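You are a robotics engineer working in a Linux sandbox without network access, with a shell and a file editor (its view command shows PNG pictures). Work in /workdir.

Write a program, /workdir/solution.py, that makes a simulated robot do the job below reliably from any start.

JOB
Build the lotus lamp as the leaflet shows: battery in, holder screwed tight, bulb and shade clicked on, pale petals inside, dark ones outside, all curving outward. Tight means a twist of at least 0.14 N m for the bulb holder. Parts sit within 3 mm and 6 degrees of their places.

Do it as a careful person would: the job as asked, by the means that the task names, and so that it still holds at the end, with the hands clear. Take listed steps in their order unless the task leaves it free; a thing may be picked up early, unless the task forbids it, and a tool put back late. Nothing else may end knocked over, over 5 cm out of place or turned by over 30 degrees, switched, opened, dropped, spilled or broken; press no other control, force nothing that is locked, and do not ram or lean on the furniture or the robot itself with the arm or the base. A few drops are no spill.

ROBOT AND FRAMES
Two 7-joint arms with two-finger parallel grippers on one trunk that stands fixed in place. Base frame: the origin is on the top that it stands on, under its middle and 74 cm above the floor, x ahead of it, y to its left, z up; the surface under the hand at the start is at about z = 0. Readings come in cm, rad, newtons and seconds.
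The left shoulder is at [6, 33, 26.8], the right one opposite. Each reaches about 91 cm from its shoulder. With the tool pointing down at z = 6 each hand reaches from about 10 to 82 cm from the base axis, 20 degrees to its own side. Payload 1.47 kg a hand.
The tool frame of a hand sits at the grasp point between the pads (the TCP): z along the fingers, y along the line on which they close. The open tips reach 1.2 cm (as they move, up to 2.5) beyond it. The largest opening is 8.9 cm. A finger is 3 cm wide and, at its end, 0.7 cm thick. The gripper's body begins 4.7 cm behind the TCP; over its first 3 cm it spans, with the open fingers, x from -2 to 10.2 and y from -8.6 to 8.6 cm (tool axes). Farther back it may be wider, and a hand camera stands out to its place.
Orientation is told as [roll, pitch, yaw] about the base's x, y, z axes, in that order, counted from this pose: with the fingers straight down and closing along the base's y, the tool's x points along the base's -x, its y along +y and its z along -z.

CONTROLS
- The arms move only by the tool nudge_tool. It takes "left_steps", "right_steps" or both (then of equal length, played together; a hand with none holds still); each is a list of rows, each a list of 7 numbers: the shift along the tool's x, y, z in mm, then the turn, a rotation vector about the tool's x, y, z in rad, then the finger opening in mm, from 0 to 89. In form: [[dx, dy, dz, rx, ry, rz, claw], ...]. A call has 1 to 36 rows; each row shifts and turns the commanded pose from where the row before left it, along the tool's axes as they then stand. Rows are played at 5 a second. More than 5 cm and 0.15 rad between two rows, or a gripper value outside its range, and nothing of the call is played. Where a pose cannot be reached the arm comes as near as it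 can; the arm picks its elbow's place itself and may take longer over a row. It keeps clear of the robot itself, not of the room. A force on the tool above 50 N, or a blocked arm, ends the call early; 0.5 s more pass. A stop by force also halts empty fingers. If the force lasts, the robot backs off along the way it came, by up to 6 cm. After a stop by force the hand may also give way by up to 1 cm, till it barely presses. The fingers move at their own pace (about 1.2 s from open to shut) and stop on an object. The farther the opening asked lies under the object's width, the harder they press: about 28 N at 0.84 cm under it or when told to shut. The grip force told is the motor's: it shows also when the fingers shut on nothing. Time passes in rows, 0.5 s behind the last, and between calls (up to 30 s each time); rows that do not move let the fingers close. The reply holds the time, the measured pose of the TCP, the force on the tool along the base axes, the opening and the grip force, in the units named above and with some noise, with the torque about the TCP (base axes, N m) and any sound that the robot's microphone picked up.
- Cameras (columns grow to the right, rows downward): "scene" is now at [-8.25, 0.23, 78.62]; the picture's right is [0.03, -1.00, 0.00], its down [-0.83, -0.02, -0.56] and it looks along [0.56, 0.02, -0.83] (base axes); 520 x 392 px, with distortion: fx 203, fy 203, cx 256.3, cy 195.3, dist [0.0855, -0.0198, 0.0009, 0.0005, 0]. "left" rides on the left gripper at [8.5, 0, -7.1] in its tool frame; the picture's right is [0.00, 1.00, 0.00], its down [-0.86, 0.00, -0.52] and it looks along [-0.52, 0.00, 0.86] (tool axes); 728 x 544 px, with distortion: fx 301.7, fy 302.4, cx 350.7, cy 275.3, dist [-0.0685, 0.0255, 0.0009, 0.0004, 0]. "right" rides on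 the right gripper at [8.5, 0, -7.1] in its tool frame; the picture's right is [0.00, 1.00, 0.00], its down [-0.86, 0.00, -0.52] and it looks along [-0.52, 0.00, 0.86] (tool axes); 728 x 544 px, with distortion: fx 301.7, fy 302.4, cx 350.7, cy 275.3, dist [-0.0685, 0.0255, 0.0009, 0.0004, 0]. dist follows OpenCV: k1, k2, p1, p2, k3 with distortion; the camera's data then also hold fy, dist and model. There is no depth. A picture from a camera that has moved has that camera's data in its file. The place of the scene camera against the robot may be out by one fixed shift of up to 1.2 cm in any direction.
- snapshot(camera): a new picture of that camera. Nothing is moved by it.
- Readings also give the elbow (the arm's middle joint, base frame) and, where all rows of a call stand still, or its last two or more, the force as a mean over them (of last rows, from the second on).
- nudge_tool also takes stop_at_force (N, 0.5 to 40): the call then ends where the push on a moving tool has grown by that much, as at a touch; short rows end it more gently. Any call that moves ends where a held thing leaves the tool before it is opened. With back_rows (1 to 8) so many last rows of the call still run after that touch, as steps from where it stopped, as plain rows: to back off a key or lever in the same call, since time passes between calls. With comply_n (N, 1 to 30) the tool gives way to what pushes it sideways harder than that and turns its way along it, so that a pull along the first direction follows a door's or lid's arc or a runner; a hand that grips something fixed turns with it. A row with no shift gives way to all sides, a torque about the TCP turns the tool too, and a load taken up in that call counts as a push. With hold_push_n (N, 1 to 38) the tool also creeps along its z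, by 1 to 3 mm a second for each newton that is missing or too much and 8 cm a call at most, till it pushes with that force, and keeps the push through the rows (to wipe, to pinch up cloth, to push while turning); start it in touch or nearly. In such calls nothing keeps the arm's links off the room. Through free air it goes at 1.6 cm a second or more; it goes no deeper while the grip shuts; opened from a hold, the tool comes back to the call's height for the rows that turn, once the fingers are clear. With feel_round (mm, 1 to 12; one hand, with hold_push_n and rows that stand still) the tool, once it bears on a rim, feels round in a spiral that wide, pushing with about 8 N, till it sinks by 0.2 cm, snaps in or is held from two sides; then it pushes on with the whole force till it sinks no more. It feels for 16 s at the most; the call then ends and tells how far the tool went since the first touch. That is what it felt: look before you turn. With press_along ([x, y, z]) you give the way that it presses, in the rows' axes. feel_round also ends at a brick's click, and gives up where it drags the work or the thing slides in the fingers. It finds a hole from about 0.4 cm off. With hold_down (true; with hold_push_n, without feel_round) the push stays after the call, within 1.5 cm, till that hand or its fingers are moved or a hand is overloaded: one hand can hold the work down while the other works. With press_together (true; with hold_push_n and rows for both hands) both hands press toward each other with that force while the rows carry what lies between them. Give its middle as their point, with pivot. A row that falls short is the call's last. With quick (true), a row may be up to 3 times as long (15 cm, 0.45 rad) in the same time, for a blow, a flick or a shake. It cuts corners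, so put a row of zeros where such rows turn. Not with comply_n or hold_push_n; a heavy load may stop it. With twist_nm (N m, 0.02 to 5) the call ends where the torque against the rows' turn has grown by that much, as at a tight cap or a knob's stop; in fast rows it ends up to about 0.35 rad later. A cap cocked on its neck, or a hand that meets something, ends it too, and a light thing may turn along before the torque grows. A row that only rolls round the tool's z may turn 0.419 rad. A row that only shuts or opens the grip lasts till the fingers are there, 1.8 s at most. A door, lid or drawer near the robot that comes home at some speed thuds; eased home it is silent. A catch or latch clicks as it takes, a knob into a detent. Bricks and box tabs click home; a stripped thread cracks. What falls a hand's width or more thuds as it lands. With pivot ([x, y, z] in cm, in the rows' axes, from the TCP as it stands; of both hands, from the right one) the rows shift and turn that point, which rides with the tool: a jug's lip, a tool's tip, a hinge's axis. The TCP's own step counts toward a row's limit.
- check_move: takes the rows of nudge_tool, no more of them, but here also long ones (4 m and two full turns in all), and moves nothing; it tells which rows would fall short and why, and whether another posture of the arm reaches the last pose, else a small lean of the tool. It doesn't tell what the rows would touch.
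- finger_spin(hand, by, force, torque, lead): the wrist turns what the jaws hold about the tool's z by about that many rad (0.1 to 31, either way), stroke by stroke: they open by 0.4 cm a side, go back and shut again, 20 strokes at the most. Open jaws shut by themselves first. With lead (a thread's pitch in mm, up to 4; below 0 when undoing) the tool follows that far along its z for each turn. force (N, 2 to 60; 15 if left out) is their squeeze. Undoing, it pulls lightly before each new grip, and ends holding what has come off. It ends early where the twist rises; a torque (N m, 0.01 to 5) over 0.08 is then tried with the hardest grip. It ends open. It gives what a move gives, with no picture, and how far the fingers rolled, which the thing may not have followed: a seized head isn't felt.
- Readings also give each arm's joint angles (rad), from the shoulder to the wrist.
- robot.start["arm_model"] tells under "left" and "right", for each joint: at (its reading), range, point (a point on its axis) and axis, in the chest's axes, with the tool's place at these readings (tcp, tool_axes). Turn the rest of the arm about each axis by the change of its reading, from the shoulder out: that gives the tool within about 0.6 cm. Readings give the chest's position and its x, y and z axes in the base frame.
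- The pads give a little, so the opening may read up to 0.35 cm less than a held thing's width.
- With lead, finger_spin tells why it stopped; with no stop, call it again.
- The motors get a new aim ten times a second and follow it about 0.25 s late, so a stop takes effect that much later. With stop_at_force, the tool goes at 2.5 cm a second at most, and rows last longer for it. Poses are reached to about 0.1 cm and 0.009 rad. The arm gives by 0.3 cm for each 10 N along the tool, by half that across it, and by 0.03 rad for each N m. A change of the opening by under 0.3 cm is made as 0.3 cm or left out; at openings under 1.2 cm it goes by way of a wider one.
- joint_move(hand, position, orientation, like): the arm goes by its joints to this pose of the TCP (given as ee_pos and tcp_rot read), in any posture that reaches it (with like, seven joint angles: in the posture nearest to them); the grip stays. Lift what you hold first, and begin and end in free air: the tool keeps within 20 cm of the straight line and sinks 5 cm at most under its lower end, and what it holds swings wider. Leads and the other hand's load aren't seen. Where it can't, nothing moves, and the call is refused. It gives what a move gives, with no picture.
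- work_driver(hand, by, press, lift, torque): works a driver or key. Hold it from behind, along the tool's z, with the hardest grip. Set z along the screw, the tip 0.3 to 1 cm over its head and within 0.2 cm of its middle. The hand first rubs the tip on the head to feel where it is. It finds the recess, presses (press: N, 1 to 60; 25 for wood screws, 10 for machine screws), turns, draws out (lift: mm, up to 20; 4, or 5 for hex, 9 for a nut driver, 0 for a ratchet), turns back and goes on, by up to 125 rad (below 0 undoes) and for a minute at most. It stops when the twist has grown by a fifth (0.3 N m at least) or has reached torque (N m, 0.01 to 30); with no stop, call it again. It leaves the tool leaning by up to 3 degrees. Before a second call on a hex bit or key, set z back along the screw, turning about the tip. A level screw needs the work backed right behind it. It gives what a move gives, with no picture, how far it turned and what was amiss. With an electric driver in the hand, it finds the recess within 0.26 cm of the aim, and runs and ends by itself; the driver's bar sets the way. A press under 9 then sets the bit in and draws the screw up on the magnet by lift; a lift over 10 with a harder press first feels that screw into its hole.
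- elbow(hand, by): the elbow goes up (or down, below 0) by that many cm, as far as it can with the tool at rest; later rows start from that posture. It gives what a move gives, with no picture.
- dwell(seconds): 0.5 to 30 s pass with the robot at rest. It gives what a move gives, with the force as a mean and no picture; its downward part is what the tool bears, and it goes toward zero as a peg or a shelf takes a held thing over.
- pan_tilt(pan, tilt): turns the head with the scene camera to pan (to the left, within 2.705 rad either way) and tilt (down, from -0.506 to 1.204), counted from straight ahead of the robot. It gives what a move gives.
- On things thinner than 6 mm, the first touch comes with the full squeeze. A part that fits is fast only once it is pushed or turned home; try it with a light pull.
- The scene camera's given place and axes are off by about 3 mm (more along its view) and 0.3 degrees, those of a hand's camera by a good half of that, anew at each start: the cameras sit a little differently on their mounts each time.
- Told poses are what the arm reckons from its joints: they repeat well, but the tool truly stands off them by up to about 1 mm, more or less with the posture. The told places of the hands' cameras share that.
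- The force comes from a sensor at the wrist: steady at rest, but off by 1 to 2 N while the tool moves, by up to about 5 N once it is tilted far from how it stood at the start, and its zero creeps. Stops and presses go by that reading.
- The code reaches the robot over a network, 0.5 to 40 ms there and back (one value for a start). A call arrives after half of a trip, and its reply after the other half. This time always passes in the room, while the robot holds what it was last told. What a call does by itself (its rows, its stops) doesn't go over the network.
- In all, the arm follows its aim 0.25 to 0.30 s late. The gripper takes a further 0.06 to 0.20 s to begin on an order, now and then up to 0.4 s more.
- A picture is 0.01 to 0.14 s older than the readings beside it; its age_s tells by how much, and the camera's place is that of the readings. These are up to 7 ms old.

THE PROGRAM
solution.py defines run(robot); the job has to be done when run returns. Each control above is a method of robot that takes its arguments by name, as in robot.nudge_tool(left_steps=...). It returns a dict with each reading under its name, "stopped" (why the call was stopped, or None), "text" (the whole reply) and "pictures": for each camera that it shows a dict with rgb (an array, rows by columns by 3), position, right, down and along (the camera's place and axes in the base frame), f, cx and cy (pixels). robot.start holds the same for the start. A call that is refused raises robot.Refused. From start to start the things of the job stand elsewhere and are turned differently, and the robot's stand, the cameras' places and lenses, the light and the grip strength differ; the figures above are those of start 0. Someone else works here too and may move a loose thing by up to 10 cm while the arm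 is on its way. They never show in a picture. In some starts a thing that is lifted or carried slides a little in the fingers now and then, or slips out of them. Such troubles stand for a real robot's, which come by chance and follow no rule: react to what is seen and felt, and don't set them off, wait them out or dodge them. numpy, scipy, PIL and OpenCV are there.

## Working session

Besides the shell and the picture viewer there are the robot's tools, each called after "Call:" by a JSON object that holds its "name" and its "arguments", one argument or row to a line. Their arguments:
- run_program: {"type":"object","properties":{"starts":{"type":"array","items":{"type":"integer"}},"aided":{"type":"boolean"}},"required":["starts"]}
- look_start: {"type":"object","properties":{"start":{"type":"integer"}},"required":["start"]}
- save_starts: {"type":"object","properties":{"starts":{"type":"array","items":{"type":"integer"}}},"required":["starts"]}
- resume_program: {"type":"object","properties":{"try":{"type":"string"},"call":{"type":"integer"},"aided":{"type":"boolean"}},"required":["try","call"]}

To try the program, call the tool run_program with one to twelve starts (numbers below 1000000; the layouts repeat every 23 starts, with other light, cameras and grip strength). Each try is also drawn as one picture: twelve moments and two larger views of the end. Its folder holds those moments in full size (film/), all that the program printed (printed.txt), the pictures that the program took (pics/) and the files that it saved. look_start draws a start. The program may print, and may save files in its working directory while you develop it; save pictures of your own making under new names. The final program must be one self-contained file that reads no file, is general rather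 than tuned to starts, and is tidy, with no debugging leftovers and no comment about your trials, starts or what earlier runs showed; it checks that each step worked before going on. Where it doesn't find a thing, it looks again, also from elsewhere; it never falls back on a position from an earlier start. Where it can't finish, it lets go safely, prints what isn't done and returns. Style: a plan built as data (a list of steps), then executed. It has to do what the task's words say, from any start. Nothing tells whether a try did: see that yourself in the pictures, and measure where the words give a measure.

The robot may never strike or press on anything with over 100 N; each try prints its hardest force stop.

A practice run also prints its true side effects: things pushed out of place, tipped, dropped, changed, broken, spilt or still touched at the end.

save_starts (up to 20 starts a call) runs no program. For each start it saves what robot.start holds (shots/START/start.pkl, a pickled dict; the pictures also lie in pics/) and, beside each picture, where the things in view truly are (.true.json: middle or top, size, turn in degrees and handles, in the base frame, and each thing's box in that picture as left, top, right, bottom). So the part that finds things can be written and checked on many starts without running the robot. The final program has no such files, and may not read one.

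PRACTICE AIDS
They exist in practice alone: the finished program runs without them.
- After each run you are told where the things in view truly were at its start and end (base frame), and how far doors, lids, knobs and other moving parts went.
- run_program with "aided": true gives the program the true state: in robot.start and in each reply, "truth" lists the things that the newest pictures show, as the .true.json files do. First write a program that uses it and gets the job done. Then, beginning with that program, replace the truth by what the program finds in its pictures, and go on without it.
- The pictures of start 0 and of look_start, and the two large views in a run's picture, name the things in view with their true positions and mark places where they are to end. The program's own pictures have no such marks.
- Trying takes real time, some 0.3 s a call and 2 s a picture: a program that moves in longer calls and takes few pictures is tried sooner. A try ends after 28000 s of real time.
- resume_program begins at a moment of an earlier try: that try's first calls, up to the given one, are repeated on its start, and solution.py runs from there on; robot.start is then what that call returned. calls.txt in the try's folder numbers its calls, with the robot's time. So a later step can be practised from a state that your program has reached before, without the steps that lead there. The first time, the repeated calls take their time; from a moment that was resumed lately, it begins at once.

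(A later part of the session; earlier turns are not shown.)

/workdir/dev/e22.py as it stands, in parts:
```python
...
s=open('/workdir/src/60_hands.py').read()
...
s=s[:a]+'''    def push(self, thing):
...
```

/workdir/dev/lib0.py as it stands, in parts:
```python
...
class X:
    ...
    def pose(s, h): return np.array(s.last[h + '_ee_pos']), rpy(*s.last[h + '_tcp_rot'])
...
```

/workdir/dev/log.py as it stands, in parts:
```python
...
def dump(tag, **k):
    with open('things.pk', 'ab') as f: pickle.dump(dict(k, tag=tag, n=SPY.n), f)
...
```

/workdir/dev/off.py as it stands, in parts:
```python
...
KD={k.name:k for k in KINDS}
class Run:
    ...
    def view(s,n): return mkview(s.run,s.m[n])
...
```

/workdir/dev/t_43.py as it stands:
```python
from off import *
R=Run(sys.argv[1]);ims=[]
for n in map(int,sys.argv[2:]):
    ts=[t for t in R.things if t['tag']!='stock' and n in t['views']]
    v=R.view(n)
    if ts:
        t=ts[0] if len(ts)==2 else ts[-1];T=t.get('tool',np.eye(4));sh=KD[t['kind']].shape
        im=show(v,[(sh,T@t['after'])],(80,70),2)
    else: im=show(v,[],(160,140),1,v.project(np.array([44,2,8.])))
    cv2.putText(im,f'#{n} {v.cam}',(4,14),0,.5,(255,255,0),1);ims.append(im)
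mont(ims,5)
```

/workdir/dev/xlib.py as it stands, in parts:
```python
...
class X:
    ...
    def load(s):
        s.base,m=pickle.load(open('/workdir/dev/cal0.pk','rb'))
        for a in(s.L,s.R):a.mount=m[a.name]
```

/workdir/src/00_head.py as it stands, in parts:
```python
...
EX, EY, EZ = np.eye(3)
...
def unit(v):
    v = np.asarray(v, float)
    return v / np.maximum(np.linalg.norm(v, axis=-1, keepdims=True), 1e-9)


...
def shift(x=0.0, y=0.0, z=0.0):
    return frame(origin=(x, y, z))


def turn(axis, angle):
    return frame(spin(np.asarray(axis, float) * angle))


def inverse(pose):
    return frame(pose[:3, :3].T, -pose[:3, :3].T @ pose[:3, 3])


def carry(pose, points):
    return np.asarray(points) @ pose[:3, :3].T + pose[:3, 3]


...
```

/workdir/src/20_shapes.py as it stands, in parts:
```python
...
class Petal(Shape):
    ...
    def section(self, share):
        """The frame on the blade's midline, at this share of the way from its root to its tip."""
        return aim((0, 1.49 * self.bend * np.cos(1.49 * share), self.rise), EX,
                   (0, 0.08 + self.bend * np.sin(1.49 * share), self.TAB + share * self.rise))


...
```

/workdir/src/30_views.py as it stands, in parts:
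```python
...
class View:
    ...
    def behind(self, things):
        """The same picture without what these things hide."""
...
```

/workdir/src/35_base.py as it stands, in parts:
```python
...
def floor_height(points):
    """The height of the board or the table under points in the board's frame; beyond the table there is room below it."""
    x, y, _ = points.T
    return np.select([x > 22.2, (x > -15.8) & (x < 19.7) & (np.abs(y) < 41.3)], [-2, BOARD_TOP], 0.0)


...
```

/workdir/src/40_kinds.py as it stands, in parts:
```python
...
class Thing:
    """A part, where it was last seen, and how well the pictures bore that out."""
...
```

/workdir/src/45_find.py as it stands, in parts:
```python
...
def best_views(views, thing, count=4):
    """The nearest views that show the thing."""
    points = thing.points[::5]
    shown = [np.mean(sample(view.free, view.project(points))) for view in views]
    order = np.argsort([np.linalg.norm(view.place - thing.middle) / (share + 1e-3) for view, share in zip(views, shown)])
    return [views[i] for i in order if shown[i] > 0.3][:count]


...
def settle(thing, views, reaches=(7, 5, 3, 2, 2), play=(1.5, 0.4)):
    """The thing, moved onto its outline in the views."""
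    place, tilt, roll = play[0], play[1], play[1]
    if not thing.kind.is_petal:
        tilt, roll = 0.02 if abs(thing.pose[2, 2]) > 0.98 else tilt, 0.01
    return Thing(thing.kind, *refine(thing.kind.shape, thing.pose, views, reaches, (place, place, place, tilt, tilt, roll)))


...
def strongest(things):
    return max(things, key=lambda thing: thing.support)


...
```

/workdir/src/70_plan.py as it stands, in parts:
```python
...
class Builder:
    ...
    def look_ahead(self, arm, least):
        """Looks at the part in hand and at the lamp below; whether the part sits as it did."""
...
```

```bash
cd /workdir/dev; cat > t_54.py <<'E'
from off import *
runs=sorted(r.split('/')[-1] for r in glob.glob('/workdir/runs/04[045]_*'))[int(sys.argv[1])::2]
def err(th,tr):
    c=[t for t in tr if t['name'][:4]==th.kind.name[:4]];t=min(c,key=lambda t:np.linalg.norm(th.middle-t['centre']));T=th.pose
    return np.linalg.norm(th.middle-t['centre']),np.degrees(np.arccos(np.clip(T[2,2],-1,1)))-t.get('tilt',0),(np.degrees(np.arctan2(T[1,0],T[0,0]))-t['yaw']+180)%360-180
def rolled(thing,a):
    shape=thing.kind.shape;centre,axis=shape.skin.mean(0),shape.section(1)[:3,3]-0.8*EZ
    return Thing(thing.kind,thing.pose@shift(*centre)@turn(unit(axis),a)@shift(*-centre),thing.support)
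out=[]
for run in runs:
    if run=='045_start240': continue
    R=Run(run);sts=[t for t in R.things if t['tag']=='stock']
    if not sts: continue
    st=sts[0];vs=[R.view(n) for n in st['views'] if 'file' in R.m[n]];tr=[t for n in st['views'] for t in R.m[n]['truth'] or []]
    if not tr: continue
    board=st['base'];things=[Thing(KD[a],T,s) for a,T,s in st['loose']]
    for i,th in enumerate(things):
        if not th.kind.is_petal or th.pose[2,2]>.8: continue
        near=[v.behind([o for o in things[:i] if o.kind.is_petal]) for v in best_views(vs,th)]
        p=carry(inverse(board),th.points);low=(p[:,2]-floor_height(p)).min()
        fits=[settle(settle(rolled(th,a),near,(12,8,5,3,2,2)),near,(5,3,2)) for a in (0,.7,-.7,np.pi,np.pi+.7,np.pi-.7)]
        b=strongest(fits);e,eb=err(th,tr),err(b,tr);out.append((run,th.kind.name,th.support,low,e,b.support,eb,[f.support for f in fits]))
        if e[0]>.3 or abs(e[1])>7 or abs(e[2])>7 or eb[0]>.3 or abs(eb[2])>7: print(run,th.kind.name[:4],th.middle,f's{th.support:.2f} low{low:.2f}',np.array(e),'->',f'{b.support:.2f}',np.array(eb),np.array([f.support for f in fits]),flush=True)
pickle.dump(out,open(f'/tmp/p54_{sys.argv[1]}.pk','wb'))
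E
time (OMP_NUM_THREADS=1 python3 t_54.py 0 > /tmp/a0 2>&1 & OMP_NUM_THREADS=1 python3 t_54.py 1 > /tmp/a1 2>&1; wait); cat /tmp/a0 /tmp/a1 | cut -c1-190
python3 -c "
import pickle,numpy as np
o=pickle.load(open('/tmp/p54_0.pk','rb'))+pickle.load(open('/tmp/p54_1.pk','rb'))
print(len(o))
for k in('pale petal','dark petal'):
  x=[r for r in o if r[1]==k];print(k,np.percentile([r[2] for r in x],[5,25,50,75]).round(2),np.percentile([r[3] for r in x],[5,25,50,75,95]).round(2),np.percentile([r[4][0] for r in x],[50,75,95]).round(2),np.percentile([r[5]-max(r[7][3:]) for r in x],[5,25,50]).round(2))"
```

```text
040_start116 dark [56.16 20.44  3.39] s0.75 low-0.18 [ 11.91  50.62 -62.14] -> 0.75 [ 11.91  50.6  -62.13] [0.75 0.75 0.75 0.58 0.58 0.59]
040_start116 dark [48.69 41.73  2.04] s0.61 low0.17 [ 0.34 -0.71  0.09] -> 0.61 [ 0.34 -0.65  0.09] [0.61 0.61 0.61 0.57 0.57 0.56]
040_start119 dark [26.61 35.07  1.29] s0.82 low-0.00 [11.07  5.09 87.38] -> 0.82 [11.07  5.1  87.38] [0.82 0.82 0.82 0.46 0.41 0.38]
040_start124 dark [60.33 11.57  1.59] s0.77 low-0.04 [  16.25   24.43 -178.49] -> 0.77 [  16.25   24.42 -178.49] [0.77 0.77 0.77 0.57 0.52 0.57]
040_start124 pale [60.18 -0.31  1.68] s0.79 low0.28 [ 0.3   1.58 -0.66] -> 0.79 [ 0.3   1.59 -0.67] [0.79 0.79 0.79 0.56 0.56 0.56]
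040_start126 dark [29.59 43.55  1.24] s0.88 low-0.11 [ 13.49   9.25 -22.87] -> 0.88 [ 13.49   9.25 -22.87] [0.88 0.88 0.88 0.51 0.43 0.49]
040_start130 dark [46.29 14.31  2.48] s0.65 low-0.01 [ 0.32 -0.13  0.62] -> 0.66 [ 0.32 -0.14  0.62] [0.66 0.27 0.65 0.43 0.38 0.41]
040_start130 dark [25.48 26.56  1.06] s0.65 low-0.15 [ 0.36  1.37 -0.74] -> 0.65 [ 0.36  1.37 -0.74] [0.64 0.65 0.65 0.42 0.42 0.4 ]
040_start130 dark [56.   36.46  2.4 ] s0.64 low0.17 [  1.04  10.51 179.81] -> 0.64 [  1.04  10.51 179.81] [0.64 0.64 0.64 0.46 0.44 0.4 ]
040_start130 pale [ 31.58 -23.47   0.51] s0.83 low-0.75 [ 0.7   1.92 -0.66] -> 0.83 [ 0.7   1.93 -0.66] [0.83 0.83 0.83 0.64 0.63 0.63]
040_start130 pale [ 33.95 -16.67   2.04] s0.81 low-0.73 [ 0.8  -0.59 -0.48] -> 0.81 [ 0.8  -0.6  -0.47] [0.81 0.81 0.81 0.62 0.62 0.62]
040_start130 pale [ 45.02 -14.33   1.31] s0.78 low-0.87 [ 0.81 -0.89 -1.2 ] -> 0.78 [ 0.81 -0.88 -1.2 ] [0.78 0.78 0.78 0.52 0.51 0.52]
040_start130 pale [ 49.37 -22.15   1.22] s0.78 low-0.82 [ 0.91  0.96 -0.81] -> 0.82 [ 0.75  1.03 -0.35] [0.82 0.82 0.82 0.67 0.67 0.67]
040_start130 pale [ 31.43 -31.42   0.49] s0.55 low-0.73 [  1.56   7.92 179.95] -> 0.55 [  1.56   7.96 179.95] [0.55 0.55 0.55 0.45 0.45 0.45]
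044_start1002 dark [30.21 44.95  1.14] s0.80 low-0.15 [  18.06    6.31 -139.54] -> 0.80 [  18.06    6.31 -139.54] [0.8  0.8  0.8  0.47 0.47 0.37]
044_start125 dark [28.03 37.87  1.37] s0.81 low-0.12 [12.82 -0.75 65.68] -> 0.81 [12.82 -0.74 65.69] [0.81 0.81 0.81 0.43 0.38 0.34]
044_start125 pale [ 61.57 -17.27   1.6 ] s0.80 low0.32 [0.35 1.   0.98] -> 0.79 [0.32 0.71 0.74] [0.79 0.79 0.79 0.51 0.51 0.51]
045_start231 dark [56.24 20.47  3.43] s0.74 low-0.10 [ 11.91  51.3  -62.48] -> 0.74 [ 11.91  51.32 -62.49] [0.74 0.74 0.74 0.57 0.57 0.57]
045_start233 dark [62.83 21.67  1.57] s0.78 low0.00 [10.73  3.74 72.4 ] -> 0.78 [10.73  3.74 72.4 ] [0.78 0.78 0.78 0.52 0.5  0.45]
045_start236 dark [33.73 36.21  2.85] s0.75 low0.14 [  6.65   9.57 -82.91] -> 0.75 [  6.65   9.55 -82.9 ] [0.75 0.75 0.75 0.46 0.46 0.4 ]
045_start244 dark [54.06 27.89  2.73] s0.70 low-0.08 [ 4.77  3.53 29.31] -> 0.70 [ 4.77  3.54 29.31] [0.7  0.7  0.7  0.42 0.41 0.31]
045_start249 dark [55.75 26.29  2.36] s0.83 low-0.12 [11.06 18.67 41.4 ] -> 0.83 [11.06 18.68 41.4 ] [0.83 0.83 0.83 0.59 0.59 0.58]
040_start117 dark [52.94  9.58  1.66] s0.77 low0.08 [   8.22   27.51 -156.89] -> 0.77 [   8.22   27.5  -156.9 ] [0.77 0.77 0.77 0.63 0.63 0.64]
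040_start121 dark [33.78 36.11  2.68] s0.79 low-0.05 [  6.56   9.43 -82.85] -> 0.79 [  6.56   9.43 -82.85] [0.79 0.79 0.79 0.49 0.49 0.43]
040_start125 dark [28.12 37.81  1.47] s0.80 low-0.02 [12.8  -1.24 65.51] -> 0.80 [12.8  -1.24 65.51] [0.8  0.8  0.8  0.44 0.38 0.35]
040_start129 dark [54.09 27.82  2.72] s0.70 low-0.09 [ 4.79  3.55 29.58] -> 0.70 [ 4.79  3.56 29.58] [0.7  0.7  0.37 0.42 0.43 0.3 ]
040_start129 pale [ 35.32 -37.92   1.76] s0.82 low0.28 [ 0.54 -1.13 -0.02] -> 0.82 [ 0.54 -1.12 -0.02] [0.82 0.82 0.82 0.59 0.6  0.6 ]
040_start129 pale [ 59.69 -23.44   1.78] s0.72 low0.35 [ 0.4   0.66 -0.33] -> 0.72 [ 0.39  0.62 -0.32] [0.72 0.72 0.72 0.58 0.58 0.59]
040_start129 pale [ 59.13 -33.53   1.82] s0.74 low0.31 [ 0.42 -0.69 -0.71] -> 0.74 [ 0.42 -0.69 -0.72] [0.74 0.74 0.74 0.57 0.57 0.57]
040_start129 pale [37.15 -9.75  1.7 ] s0.80 low0.32 [ 0.31  1.69 -0.27] -> 0.80 [ 0.31  1.69 -0.27] [0.8  0.8  0.8  0.61 0.61 0.61]
040_start135 dark [52.72 35.35  3.08] s0.85 low-0.06 [  12.38  -27.69 -128.29] -> 0.85 [  12.38  -27.69 -128.29] [0.85 0.85 0.85 0.52 0.52 0.53]
044_start117 dark [52.95  9.58  1.64] s0.78 low0.07 [   8.22   27.55 -156.92] -> 0.78 [   8.22   27.54 -156.92] [0.78 0.78 0.78 0.63 0.63 0.63]
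044_start117 dark [60.17 12.97  4.97] s0.52 low1.80 [   1.17   46.86 -178.61] -> 0.53 [   1.18   46.94 -178.52] [0.53 0.52 0.52 0.43 0.38 0.43]
044_start139 dark [56.33 20.47  3.49] s0.78 low-0.02 [ 11.94  51.42 -62.32] -> 0.78 [ 11.94  51.42 -62.32] [0.78 0.78 0.78 0.59 0.59 0.59]
045_start232 dark [53.05  9.62  1.48] s0.79 low-0.07 [   8.18   27.67 -156.48] -> 0.79 [   8.17   27.67 -156.48] [0.79 0.79 0.79 0.63 0.63 0.63]
045_start235 dark [40.63 38.86  1.24] s0.81 low-0.08 [14.78  3.71 36.58] -> 0.81 [14.78  3.71 36.58] [0.81 0.81 0.81 0.52 0.45 0.51]
045_start239 dark [60.23 11.56  1.53] s0.80 low-0.26 [  16.27   22.82 -179.46] -> 0.80 [  16.27   22.82 -179.46] [0.8  0.8  0.8  0.54 0.51 0.56]
045_start241 dark [29.72 43.43  1.38] s0.83 low-0.05 [ 13.31  10.19 -21.97] -> 0.83 [ 13.31  10.2  -21.97] [0.83 0.83 0.83 0.49 0.39 0.41]
045_start245 dark [61.12 23.17  1.99] s0.79 low-0.14 [  13.47  -41.17 -148.75] -> 0.79 [  13.47  -41.18 -148.74] [0.79 0.25 0.79 0.44 0.35 0.41]
045_start250 dark [52.72 35.39  2.84] s0.86 low-0.31 [  12.41  -27.76 -128.2 ] -> 0.86 [  12.41  -27.77 -128.21] [0.86 0.86 0.86 0.53 0.53 0.52]
380
pale petal [0.73 0.82 0.85 0.88] [-0.26  0.04  0.11  0.16  0.28] [0.15 0.19 0.3 ] [0.13 0.18 0.21]
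dark petal [0.66 0.75 0.79 0.81] [-0.22 -0.13 -0.05  0.04  1.01] [ 0.13  0.2  12.41] [0.1  0.18 0.24]
real	1m11.253s
user	2m13.973s
sys	0m0.514s
```

```bash
cd /workdir; cat runs/045_*/log.txt | grep -A1 -E "RES pick .* petal" >/dev/null; python3 - <<'E'
import glob,re,numpy as np
a=[];b=[]
for f in glob.glob('/workdir/runs/045_*/log.txt'):
    if '240' in f: continue
    pet=False;k=0;cur=[]
    for l in open(f):
        if l.startswith('RES pick'): pet='petal' in l; end='endTrue' in l; cur=[]
        m=re.match(r'RES   pick s([\d.]+)',l)
        if m and pet:
            cur.append(float(m[1]))
            if len(cur)==4: (b if end else a).append(cur)
a=np.array(a);b=np.array(b);print(len(a),len(b))
for x in a,b: print(np.percentile(x[:,0],[2,5,10,25,50]),np.percentile(x[:,2],[2,5,10,25,50]),np.percentile(x[:,0]-x[:,1],[2,5,10,25,50]).round(2),np.percentile(x[:,2]-x[:,3],[2,5,10,25,50]).round(2))
E
grep -E "====|!!!!|RES drag |put_down|RES pick|RES hand_over|squeeze|lowered|feel_round|RES bring|RES show" runs/045_start236/log.txt | cut -c5-130 | grep -B7 -A1 '!!!!'
```

```text
194 4
[0.7272 0.76   0.783  0.83   0.86  ] [0.7086 0.7365 0.77   0.8125 0.84  ] [-0.    0.02  0.04  0.09  0.17] [0.04 0.1  0.12 0.15 0.22]
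[0.7524 0.756  0.762  0.78   0.795 ] [0.7406 0.7415 0.743  0.7475 0.78  ] [0.12 0.12 0.12 0.13 0.16] [0.14 0.14 0.15 0.16 0.18]
pick left dark petal [59.78 24.86  2.14] w5.4/6.8 at[0.   1.37 7.4 ] tilt0.01 m1.99 endFalse
  squeeze True w5.31/5.40 g6.1
hand_over
  squeeze True w0.53/0.55 g26.3
bring n687
feel_round
 t1055.4 nudge R [39.89, 12.84, 16.3] [-0.211, 0.0, 0.458] F[-1.9, 0.0, 8.0] w0.57 g26.8 T-0.12 q[ 0.81  0.49  0.24  1.57 -0.3
!!!! Misfit the dark petal does not go in 
show ()
--
hand_over
  squeeze True w0.48/0.55 g26.3
bring n949
  lowered [0.05 0.04 0.03] F[-1.3 -2.   6.7] w0.44
==== dark petal in socket 8 t1416.2 n963 cpu113
pick left dark petal [37.2  25.26  2.38] w5.0/5.8 at[-0.47  0.57  5.1 ] tilt0.00 m-0.27 endFalse
  squeeze True w4.56/4.97 g9.3
!!!! Trouble the dark petal has slipped out of the left hand 
pick left dark petal [37.16 25.75  2.37] w5.0/6.4 at[-0.44  0.56  5.1 ] tilt0.00 m0.18 endFalse
  squeeze True w4.87/5.03 g6.6
!!!! Trouble the dark petal has slipped out of the left hand 
pick left dark petal [37.04 26.12  2.27] w5.1/6.5 at[-0.44  0.49  5.12] tilt0.00 m0.02 endFalse
  squeeze True w5.0/5.07 g6.3
!!!! Trouble the dark petal has slipped out of the left hand 
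drag dark petal [36.92 25.96  2.12] n1020
pick left dark petal [40.34 25.97  1.57] w1.6/3.0 at[-0.   -2.16  0.72] tilt0.00 m1.74 endFalse
  squeeze True w1.6/1.60 g10.6
hand_over
  squeeze True w0.53/0.55 g26.6
bring n1059
feel_round
0 t1570.5 nudge R [54.79, -3.33, 14.85] [-0.21, -0.005, -1.944] F[0.1, 1.3, 0.8] w0.53 g27.0 T-0.01 q[ 0.5   0.52 -0.01  1.54 
!!!! Misfit the dark petal does not go in 
show ()
```

```bash
cd /workdir; f(){ grep -v -E "best_of|snap " runs/$1/log.txt | awk -v a="RES bring n$2" '$0==a{p=1} p{print; n++} n>'$3'{exit}' | sed -E 's/ q\[[^]]*\]//' | cut -c1-260; }; f 045_start236 687 36; echo; f 045_start236 1059 32 | tail -24
```

```text
RES bring n687
#688 joint_move REFUSED it found no way there; nothing moved {'hand': 'right', 'position': [38.715, 14.276, 29.131], 'orientation': [-0.208, -0.005, 0.381], 'like': [0.918, 0.474, 0.174, 1.217, -0.242, 1.588, -2.433]} [0.71, 0.234, 0.126, 1.943, 0.955, 0.569, 
#688 t1028.3 joint R [35.99, 20.42, 25.68] [-0.065, 0.393, -1.194] F[0.0, 1.0, 0.0] w0.53 g26.3 T-0.02  
#689 t1030.5 joint R [38.74, 14.26, 29.14] [-0.206, -0.002, 0.382] F[0.5, -0.2, -0.6] w0.53 g26.5 T0.01  
RES   look_ahead.steady 1v s0.63 foot[ 0.05 -0.11  0.01] r[0. 0. 0.] err[-0.02  0.18  0.25] dtilt-2 dyaw0
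RES   look_ahead.steady 1v s0.67 foot[-0.01 -0.14  0.03] r[-0. -1.  0.] err[-0.05  0.12  0.24] dtilt-1 dyaw1
RES base moved [ 0.04 -0.03 -0.  ] [-0.  0.  0.] 
#691 t1032.5 nudge R [39.5, 12.52, 17.44] [-0.206, -0.005, 0.384] F[0.8, -0.4, -0.4] w0.53 g26.5 T0.0  
RES   look_ahead.steady 1v s0.46 foot[ 0.04 -0.    0.02] r[-0.  0.  0.] err[-0.07  0.12  0.23] dtilt-2 dyaw0
RES   look_ahead.steady 1v s0.52 foot[-0.04 -0.11  0.03] r[ 0. -1. -0.] err[-0.14  0.03  0.22] dtilt-1 dyaw1
RES base moved [-0.04  0.08  0.  ] [-0. -0.  0.] 
#693 t1033.5 nudge R [39.54, 12.61, 17.22] [-0.208, -0.006, 0.393] F[0.9, -0.1, -0.7] w0.53 g26.7 T0.0  
#694 t1034.2 nudge R [39.53, 12.58, 16.8] [-0.208, -0.006, 0.393] F[0.6, 0.2, -0.8] w0.53 g26.3 T0.01  
#695 t1035.6 nudge R [39.52, 12.64, 16.5] [-0.208, -0.006, 0.393] F[0.5, -0.3, -0.3] w0.53 g26.3 T0.01 {'stop_at_force': 4} stopped in row 5 (right hand): the force on the tool changed by as much as was asked; the commanded pose now lies on the row's line, as 
RES   feel short2.44 F[ 0.5 -0.3 -0.3]
#696 t1036.8 nudge R [39.5, 12.63, 16.5] [-0.208, -0.007, 0.393] F[0.6, -0.6, -0.1] w0.53 g26.5 T0.03 {'stop_at_force': 4} stopped in row 3 (right hand): the force on the tool changed by as much as was asked; the commanded pose now lies on the row's line, as f
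RES   feel short2.44 F[ 0.6 -0.6 -0.1]
#697 t1037.7 nudge R [39.5, 12.65, 16.49] [-0.21, -0.007, 0.393] F[0.3, -0.4, 1.7] w0.53 g26.5 T0.01  
#698 t1038.7 nudge R [39.48, 12.64, 16.48] [-0.21, -0.009, 0.393] F[-0.2, 0.0, 4.6] w0.53 g26.6 T0.01  
RES   bear [0.02 0.05 2.42] F[-0.2  0.   4.6]
RES feel_round
#699 t1055.4 nudge R [39.89, 12.84, 16.3] [-0.211, 0.0, 0.458] F[-1.9, 0.0, 8.0] w0.57 g26.8 T-0.12 {'hold_push_n': 8, 'feel_round': 4, 'press_along': [0.008999878500492074, 0.20845145727714334, 0.9779913047394704]} the right tool went since the first touch: [
#700 t1057.1 nudge R [39.99, 12.7, 18.76] [-0.21, -0.003, 0.457] F[0.6, -0.5, -0.7] w0.53 g26.4 T0.0  
#701 t1059.1 nudge R [38.62, 14.35, 26.46] [-0.201, -0.005, 0.395] F[1.1, 0.1, -0.7] w0.53 g26.4 T-0.01  
dark petal in socket 3: the dark petal does not go in
RES !!!! Misfit the dark petal does not go in 
RES look_for_base
#702 t1061.0 joint R [40.01, -38.1, 27.92] [-0.002, -0.002, -1.082] F[0.7, 0.1, -0.2] w0.48 g26.6 T0.0  
#703 t1062.6 joint L [38.3, 1.91, 21.11] [-0.002, 0.339, -3.142] F[-0.4, 0.4, 0.0] w8.88 g0.0 T0.0  
RES base moved [0. 0. 0.] [0. 0. 0.] same
#705 t1064.8 nudge L [47.07, 6.27, 19.97] [0.047, -0.349, -2.335] F[0.3, 0.2, 0.0] w8.88 g0.0 T0.0  
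RES base moved [0.03 0.05 0.  ] [ 0.  0. -0.] 
RES show ()
#707 t1067.1 joint L [40.1, 37.95, 28.07] [0.0, -0.003, -1.883] F[-0.5, 0.4, 0.1] w8.88 g0.1 T0.01  
#708 t1070.4 joint R [44.08, -14.17, 31.63] [-0.213, -0.009, 3.134] F[0.5, -0.1, 0.2] w0.48 g26.2 T-0.02  
#710 t1072.4 joint L [44.06, -4.15, 36.32] [-0.004, -0.787, -1.566] F[-0.5, 0.1, 0.5] w8.88 g0.0 T0.08  
RES   measure.make_out 1v s0.71 foot[ 0.4  -0.27  0.1 ] r[ 2.  2. -1.] err[ 0.16 -0.26  0.4 ] dtilt0 dyaw1

RES base moved [0. 0. 0.] [0. 0. 0.] same
#1065 t1550.6 nudge R [54.5, -2.54, 17.16] [-0.196, -0.009, -1.972] F[0.9, 0.8, -0.6] w0.48 g26.5 T0.02  
#1066 t1551.3 nudge R [54.51, -2.56, 16.72] [-0.196, -0.009, -1.972] F[0.9, 0.9, 0.4] w0.53 g26.3 T0.02  
#1067 t1552.5 nudge R [54.56, -2.54, 16.71] [-0.196, -0.009, -1.972] F[0.6, 0.8, 0.6] w0.53 g26.3 T0.03 {'stop_at_force': 4} stopped in row 4 (right hand): the force on the tool changed by as much as was asked; the commanded pose now lies on the row's line, as
RES   feel short2.69 F[0.6 0.8 0.6]
#1068 t1553.7 nudge R [54.52, -2.59, 16.71] [-0.196, -0.009, -1.972] F[0.9, 0.3, 1.3] w0.53 g26.3 T0.0 {'stop_at_force': 4} stopped in row 3 (right hand): the force on the tool changed by as much as was asked; the commanded pose now lies on the row's line, as 
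RES   feel short2.69 F[0.9 0.3 1.3]
#1069 t1554.7 nudge R [54.56, -2.6, 16.69] [-0.199, -0.009, -1.972] F[0.8, 0.4, 3.8] w0.53 g26.7 T0.04  
RES   bear [ 0.05 -0.02  2.67] F[0.8 0.4 3.8]
RES feel_round
#1070 t1570.5 nudge R [54.79, -3.33, 14.85] [-0.21, -0.005, -1.944] F[0.1, 1.3, 0.8] w0.53 g27.0 T-0.01 {'hold_push_n': 8, 'feel_round': 4, 'press_along': [0.008999878500492053, 0.19768115868876604, 0.9802250566509934]} the right tool went since the first touc
#1071 t1572.3 nudge R [54.89, -3.4, 17.78] [-0.206, -0.003, -1.944] F[0.6, 1.1, 0.0] w0.53 g25.8 T0.02  
#1072 t1574.0 nudge R [56.41, -3.37, 26.39] [-0.196, -0.009, -1.97] F[0.9, 0.5, -0.2] w0.53 g26.2 T0.0  
dark petal in socket 8: the dark petal does not go in
RES !!!! Misfit the dark petal does not go in 
RES look_for_base
#1073 t1576.2 joint R [39.98, -38.04, 28.0] [-0.002, 0.002, -2.683] F[0.6, -0.1, -0.3] w0.53 g26.1 T-0.01  
#1074 t1577.6 joint L [43.88, 7.57, 21.15] [0.0, 0.34, 1.569] F[-0.4, 0.5, -0.1] w8.88 g0.0 T0.04  
RES base moved [0. 0. 0.] [0. 0. 0.] same
#1076 t1579.5 joint L [44.36, 8.53, 26.9] [0.351, 0.203, 2.494] F[-0.2, 0.6, -0.2] w8.88 g0.0 T0.03  
#1077 t1581.0 joint L [45.05, 9.32, 18.89] [0.455, -0.183, -2.974] F[-0.2, 0.9, 0.1] w8.88 g0.1 T0.04  
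RES base moved [ 0.02 -0.09 -0.  ] [-0. -0. -0.] 
RES show ()
#1079 t1582.7 joint L [39.98, 38.03, 27.99] [0.007, -0.002, -2.684] F[-0.5, 0.5, -0.3] w8.88 g0.0 T0.01  
```

```bash
cd /workdir; f(){ grep -v -E "best_of|snap " runs/$1/log.txt | awk -v a="RES bring n$2" '$0==a{p=1} p{print; n++} n>'$3'{exit}' | sed -E 's/ q\[[^]]*\]//' | cut -c1-140; };  f 045_start236 1059 9; grep -v -E "best_of|snap " runs/045_start236/log.txt | grep -B12 "RES bring n687" | grep RES | cut -c1-140;  grep -v -E "best_of|snap " runs/045_start236/log.txt | grep -B12 "RES bring n1059" | grep RES | cut -c1-140; f 045_start236 1059 42 | tail -10| grep RES; cd dev; python3 t_43.py 045_start236 690 692 704 1062 1064
```

```text
RES bring n1059
#1060 t1546.1 joint R [49.72, 12.58, 34.27] [-0.534, 0.225, -2.466] F[0.6, 0.7, 0.3] w0.48 g25.7 T-0.02  
#1061 t1547.4 joint R [56.36, -3.2, 29.11] [-0.206, -0.01, -1.972] F[0.6, 0.8, 0.3] w0.48 g26.0 T0.01  
RES   look_ahead.steady 1v s0.40 foot[ 0.06 -0.11 -0.  ] r[1. 0. 0.] err[ 0.21 -0.11  0.47] dtilt-1 dyaw-0
RES   look_ahead.steady 1v s0.59 foot[-0.27 -0.15  0.06] r[ 1. -4.  2.] err[0.22 0.07 0.4 ] dtilt3 dyaw-1
RES base moved [-0.03 -0.11 -0.  ] [ 0. -0. -0.] 
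#1063 t1549.6 nudge R [54.52, -2.56, 17.46] [-0.194, -0.007, -1.974] F[0.8, 0.4, 0.1] w0.48 g26.7 T0.01  
RES   look_ahead.steady 1v s0.54 foot[-0.02 -0.01  0.  ] r[-0. -0.  0.] err[ 0.21 -0.06  0.5 ] dtilt-2 dyaw0
RES   look_ahead.steady 1v s0.65 foot[-0.15 -0.04  0.01] r[-0. -2. -0.] err[0.19 0.01 0.49] dtilt-0 dyaw1
RES base moved [0. 0. 0.] [0. 0. 0.] same
RES   feel short0.00 F[0.3 0.  0. ]
RES   squeeze True w0.53/0.55 g26.3
RES   measure.make_out 1v s0.68 foot[-0.    0.16  0.05] r[-1. -0. -0.] err[-0.05 -0.06 -0.08] dtilt0 dyaw0
RES   measure.make_out 1v s0.68 foot[-0.11  0.2   0.03] r[-1. -0. -1.] err[-0.1 -0.1 -0.1] dtilt-0 dyaw2
RES   measure.make_out 2v s0.65 foot[-0.04  0.22  0.03] r[-1.  0. -1.] err[-0.11 -0.1  -0.09] dtilt-0 dyaw1
RES   measure.make_out 2v s0.65 foot[-0.04  0.06 -0.02] r[-0.  0. -1.] err[-0.11 -0.1  -0.09] dtilt-0 dyaw1
RES   measure.make_out 2v s0.66 foot[ 0.07  0.02 -0.  ] r[-0.  1.  0.] err[-0.11 -0.1  -0.09] dtilt-0 dyaw1
RES bring n687
RES   feel short0.00 F[ 0.3 -0.3  0.3]
RES   squeeze True w0.53/0.55 g26.6
RES   measure.make_out 1v s0.69 foot[0.05 0.22 0.05] r[-1. -0. -0.] err[-0.1  -0.14  0.1 ] dtilt-1 dyaw-0
RES   measure.make_out 1v s0.78 foot[-0.01  0.16  0.08] r[-0. -0. -1.] err[-0.13 -0.15  0.03] dtilt-0 dyaw1
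RES   measure.make_out 2v s0.71 foot[0.05 0.18 0.01] r[-1.  0. -1.] err[-0.11 -0.2   0.08] dtilt-0 dyaw0
RES   measure.make_out 2v s0.71 foot[-0.01 -0.04 -0.04] r[ 1.  0. -1.] err[-0.11 -0.2   0.08] dtilt-0 dyaw0
RES   measure.make_out 2v s0.71 foot[ 0.06  0.02 -0.06] r[-0.  0.  0.] err[-0.11 -0.2   0.08] dtilt-0 dyaw0
RES bring n1059
RES   measure.make_out 1v s0.60 foot[ 0.74 -0.19  0.2 ] r[ 1.  3. -0.] err[-0.01 -0.06  0.27] dtilt1 dyaw1
RES   measure.make_out 1v s0.78 foot[0.6  0.01 0.52] r[ 1.  3. -0.] err[-0.11 -0.25 -0.09] dtilt1 dyaw1
RES   measure.make_out 2v s0.62 foot[ 0.63 -0.22  0.44] r[ 1.  3. -0.] err[-0.11 -0.    0.04] dtilt1 dyaw1
RES   measure.make_out 2v s0.63 foot[-0.11 -0.04  0.24] r[ 0. -0. -0.] err[-0.1   0.    0.04] dtilt1 dyaw1
RES   measure.make_out 2v s0.62 foot[ 0.03 -0.24 -0.05] r[-0.  0.  0.] err[-0.11  0.    0.02] dtilt1 dyaw1
RES bring n1083
```

View /workdir/v/a.png

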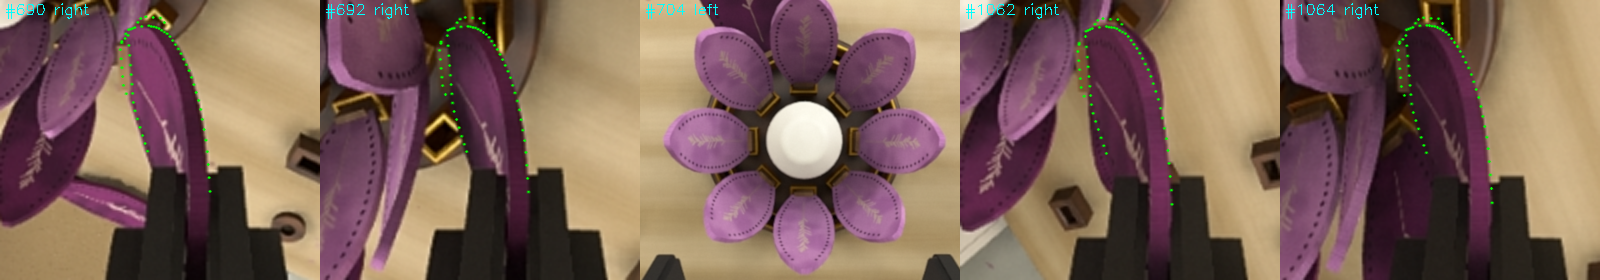

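```bash
cd /workdir; python3 - <<'E'
import glob,re,numpy as np
rows=[]
for f in glob.glob('/workdir/runs/04[045]_*/log.txt'):
    if '240' in f or '130' in f: continue
    cur=[];kind=''
    for l in open(f):
        if l.startswith('RES ===='): kind=l[9:13]
        m=re.match(r'RES   look_ahead.steady 1v s([\d.]+) foot\[([^]]*)\] r\[([^]]*)\] (err\[([^]]*)\])?',l)
        if m:
            cur.append((float(m[1]),np.linalg.norm(np.array(m[2].split(),float)),np.linalg.norm(np.array((m[5] or '0').split(),float))))
            if len(cur)==2: rows.append((f[14:27],kind,*cur[0],*cur[1]));cur=[]
print(len(rows))
for r in rows:
    if r[5]>r[2]+.05 or r[4]>.33: print(r[:2],np.round(r[2:],2))
for k in('pale','dark','batt','hold','bulb','shad'): print(k,np.percentile([r[2] for r in rows if r[1]==k],[2,5,10,25,50]))
E
```

```text
627
('040_start117/', 'batt') [0.53 0.05 0.11 0.59 0.1  0.12]
('040_start116/', 'batt') [0.55 0.04 0.12 0.65 0.13 0.14]
('040_start116/', 'batt') [0.59 0.04 0.09 0.68 0.11 0.1 ]
('040_start119/', 'batt') [0.57 0.11 0.29 0.63 0.16 0.22]
('040_start119/', 'bulb') [0.28 0.01 0.   0.42 0.17 0.  ]
('040_start119/', 'pale') [0.57 0.16 0.14 0.7  0.2  0.11]
('040_start119/', 'dark') [0.65 0.24 0.17 0.72 0.32 0.16]
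('040_start119/', 'dark') [ 0.59  0.07 16.88  0.45  0.13 16.93]
('040_start119/', 'dark') [0.54 0.03 7.88 0.53 0.04 7.89]
('045_start241/', 'batt') [0.52 0.04 0.1  0.68 0.16 0.14]
('045_start241/', 'batt') [0.6  0.03 0.07 0.66 0.11 0.15]
('045_start241/', 'pale') [0.75 0.07 0.07 0.84 0.09 0.02]
('045_start241/', 'pale') [0.63 0.02 0.1  0.72 0.19 0.1 ]
('045_start241/', 'dark') [ 0.73  0.09 20.98  0.73  0.09 20.98]
('045_start241/', 'dark') [ 0.57  0.05 13.82  0.56  0.06 13.81]
('045_start236/', 'batt') [0.5  0.11 0.36 0.6  0.25 0.18]
('045_start236/', 'batt') [0.55 0.05 0.23 0.63 0.21 0.1 ]
('045_start236/', 'shad') [0.51 0.14 0.   0.69 0.31 0.  ]
('045_start236/', 'pale') [0.68 0.05 0.11 0.74 0.08 0.07]
('045_start236/', 'pale') [0.66 0.02 0.08 0.73 0.05 0.08]
('045_start236/', 'dark') [0.46 0.04 0.27 0.52 0.12 0.26]
('045_start236/', 'dark') [ 0.74  0.05 21.01  0.75  0.04 21.03]
('045_start236/', 'dark') [ 0.6   0.05 13.76  0.62  0.07 13.75]
('045_start236/', 'dark') [0.33 0.09 0.63 0.62 0.42 0.52]
('045_start236/', 'dark') [0.4  0.13 0.53 0.59 0.31 0.46]
('045_start236/', 'dark') [0.54 0.02 0.55 0.65 0.16 0.53]
('045_start249/', 'batt') [0.49 0.04 0.11 0.64 0.09 0.16]
('045_start249/', 'batt') [0.59 0.02 0.12 0.66 0.09 0.16]
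('045_start249/', 'bulb') [0.37 0.02 0.   0.43 0.2  0.  ]
('045_start249/', 'pale') [0.55 0.24 0.45 0.66 0.32 0.41]
('045_start249/', 'pale') [0.67 0.06 0.51 0.71 0.07 0.51]
('045_start249/', 'pale') [0.63 0.1  0.34 0.7  0.14 0.31]
('045_start249/', 'pale') [0.73 0.06 0.4  0.76 0.15 0.42]
('045_start249/', 'dark') [ 0.39  0.18 16.86  0.48  1.2  16.59]
('045_start249/', 'dark') [ 0.53  0.05 16.88  0.44  0.08 16.93]
('045_start249/', 'dark') [0.53 0.02 7.85 0.53 0.04 7.85]
('045_start233/', 'pale') [0.84 0.06 0.37 0.85 0.1  0.4 ]
('045_start233/', 'pale') [0.78 0.04 0.15 0.84 0.12 0.19]
('045_start233/', 'dark') [ 0.69  0.07 11.5   0.7   0.09 11.5 ]
('045_start233/', 'dark') [0.54 0.01 7.89 0.54 0.05 7.87]
('040_start126/', 'batt') [0.56 0.03 0.08 0.63 0.06 0.14]
('040_start125/', 'batt') [0.41 0.09 0.18 0.57 0.26 0.07]
('040_start125/', 'batt') [0.39 0.01 0.14 0.58 0.31 0.13]
('045_start235/', 'batt') [0.52 0.08 0.05 0.63 0.06 0.06]
('045_start235/', 'hold') [0.46 0.05 0.   0.53 0.16 0.  ]
('045_start235/', 'dark') [ 0.61  0.12 11.5   0.66  0.14 11.45]
('045_start235/', 'dark') [0.45 0.05 7.86 0.46 0.37 7.93]
('045_start235/', 'dark') [0.44 0.15 0.1  0.53 0.12 0.06]
('045_start235/', 'dark') [0.51 0.03 0.09 0.58 0.04 0.09]
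('044_start117/', 'batt') [0.53 0.04 0.07 0.63 0.12 0.11]
('044_start117/', 'batt') [0.54 0.05 0.08 0.62 0.13 0.12]
('045_start239/', 'batt') [0.58 0.02 0.08 0.64 0.05 0.11]
('045_start239/', 'shad') [0.66 0.13 0.   0.72 0.19 0.  ]
('045_start239/', 'pale') [0.72 0.03 0.07 0.81 0.05 0.06]
('045_start239/', 'dark') [ 0.74  0.1  20.92  0.75  0.13 20.9 ]
('045_start239/', 'dark') [ 0.51  0.05 13.78  0.49  0.1  13.73]
('040_start135/', 'hold') [0.39 0.07 0.   0.45 0.18 0.  ]
('045_start232/', 'shad') [0.67 0.11 0.   0.77 0.24 0.  ]
('045_start232/', 'pale') [0.82 0.06 0.35 0.86 0.13 0.24]
('045_start232/', 'pale') [0.81 0.03 0.33 0.81 0.1  0.34]
('045_start232/', 'pale') [0.6  0.1  0.1  0.67 0.18 0.1 ]
('045_start232/', 'dark') [ 0.69  0.07 26.86  0.7   0.09 26.87]
('045_start232/', 'dark') [5.200e-01 1.000e-02 2.315e+01 5.100e-01 9.000e-02 2.319e+01]
('045_start245/', 'hold') [0.56 0.08 0.   0.62 0.18 0.  ]
('045_start245/', 'bulb') [0.32 0.02 0.   0.4  0.12 0.  ]
('045_start245/', 'pale') [0.68 0.05 0.02 0.76 0.06 0.07]
('045_start245/', 'dark') [0.29 0.01 0.8  0.79 0.38 0.62]
('045_start245/', 'dark') [0.24 0.03 0.83 0.57 0.41 0.68]
('045_start245/', 'dark') [0.65 0.   0.1  0.71 0.17 0.12]
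('045_start245/', 'dark') [ 0.66  0.1  21.09  0.67  0.12 21.1 ]
('045_start245/', 'dark') [ 0.47  0.04 13.81  0.49  0.04 13.82]
('045_start245/', 'dark') [0.58 0.17 0.12 0.67 0.23 0.05]
('045_start250/', 'batt') [0.43 0.04 0.35 0.54 0.25 0.15]
('045_start250/', 'batt') [0.39 0.05 0.26 0.57 0.29 0.03]
('045_start250/', 'hold') [0.51 0.1  0.   0.61 0.26 0.  ]
('045_start250/', 'hold') [0.53 0.09 0.   0.61 0.26 0.  ]
('045_start250/', 'bulb') [0.35 0.01 0.   0.45 0.18 0.  ]
('045_start250/', 'shad') [0.7  0.07 0.   0.76 0.14 0.  ]
('045_start250/', 'pale') [0.81 0.03 0.05 0.88 0.06 0.02]
('045_start250/', 'pale') [0.8  0.05 0.21 0.86 0.09 0.24]
('045_start250/', 'dark') [ 0.76  0.07 20.88  0.75  0.09 20.87]
('045_start250/', 'dark') [ 0.55  0.04 13.62  0.56  0.04 13.61]
('044_start1002', 'batt') [0.56 0.04 0.21 0.65 0.19 0.12]
('044_start1002', 'hold') [0.17 0.05 0.   0.56 0.48 0.  ]
('044_start1002', 'hold') [0.52 0.04 0.   0.59 0.26 0.  ]
('044_start1002', 'hold') [0.51 0.02 0.   0.59 0.28 0.  ]
('044_start1002', 'hold') [0.48 0.02 0.   0.57 0.2  0.  ]
('044_start1002', 'hold') [0.5  0.03 0.   0.57 0.21 0.  ]
('044_start1002', 'hold') [0.5  0.06 0.   0.6  0.18 0.  ]
('044_start1002', 'hold') [0.49 0.03 0.   0.58 0.23 0.  ]
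('044_start1002', 'hold') [0.52 0.01 0.   0.6  0.24 0.  ]
('044_start1002', 'hold') [0.54 0.01 0.   0.6  0.31 0.  ]
('044_start1002', 'hold') [0.49 0.09 0.   0.6  0.19 0.  ]
('044_start1002', 'hold') [0.51 0.09 0.   0.58 0.16 0.  ]
('044_start1002', 'hold') [0.49 0.04 0.   0.57 0.21 0.  ]
('044_start1002', 'hold') [0.53 0.04 0.   0.59 0.24 0.  ]
('044_start1002', 'hold') [0.53 0.2  0.   0.61 0.28 0.  ]
('040_start121/', 'batt') [0.58 0.03 0.05 0.68 0.1  0.09]
('045_start244/', 'batt') [0.43 0.03 0.05 0.55 0.15 0.14]
('045_start244/', 'bulb') [0.37 0.01 0.   0.53 0.3  0.  ]
('045_start244/', 'dark') [0.69 0.16 0.13 0.75 0.26 0.14]
('045_start244/', 'dark') [ 0.54  0.05 16.83  0.44  0.15 16.84]
('045_start244/', 'dark') [0.58 0.04 7.87 0.62 0.1  7.84]
('044_start125/', 'batt') [0.39 0.   0.13 0.46 0.17 0.09]
('044_start125/', 'batt') [0.43 0.08 0.1  0.61 0.28 0.11]
('044_start125/', 'hold') [0.35 0.13 0.   0.58 0.33 0.  ]
('044_start125/', 'hold') [0.46 0.12 0.   0.57 0.21 0.  ]
('044_start125/', 'bulb') [0.43 0.02 0.   0.56 1.25 0.  ]
('045_start231/', 'batt') [0.41 0.06 0.1  0.59 0.18 0.05]
('045_start231/', 'batt') [0.46 0.01 0.12 0.57 0.08 0.07]
('040_start124/', 'hold') [0.39 0.01 0.   0.5  0.18 0.  ]
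('040_start124/', 'hold') [0.41 0.05 0.   0.49 0.18 0.  ]
('044_start139/', 'hold') [0.48 0.13 0.   0.54 0.18 0.  ]
('044_start139/', 'hold') [0.47 0.06 0.   0.54 0.21 0.  ]
('044_start139/', 'hold') [0.48 0.04 0.   0.56 0.12 0.  ]
('044_start139/', 'hold') [0.53 0.02 0.   0.59 0.22 0.  ]
('044_start139/', 'hold') [0.47 0.12 0.   0.54 0.27 0.  ]
('044_start139/', 'hold') [0.52 0.01 0.   0.58 0.22 0.  ]
('044_start139/', 'hold') [0.52 0.04 0.   0.58 0.2  0.  ]
('044_start139/', 'hold') [0.5  0.13 0.   0.58 0.3  0.  ]
('044_start139/', 'hold') [0.51 0.02 0.   0.6  0.2  0.  ]
pale [0.5782 0.61   0.64   0.68   0.73  ]
dark [0.3966 0.4515 0.47   0.53   0.58  ]
batt [0.39  0.397 0.424 0.49  0.54 ]
hold [0.3344 0.407  0.43   0.48   0.52  ]
bulb [0.3104 0.329  0.358  0.39   0.5   ]
shad [0.54   0.5725 0.595  0.6625 0.7   ]
```

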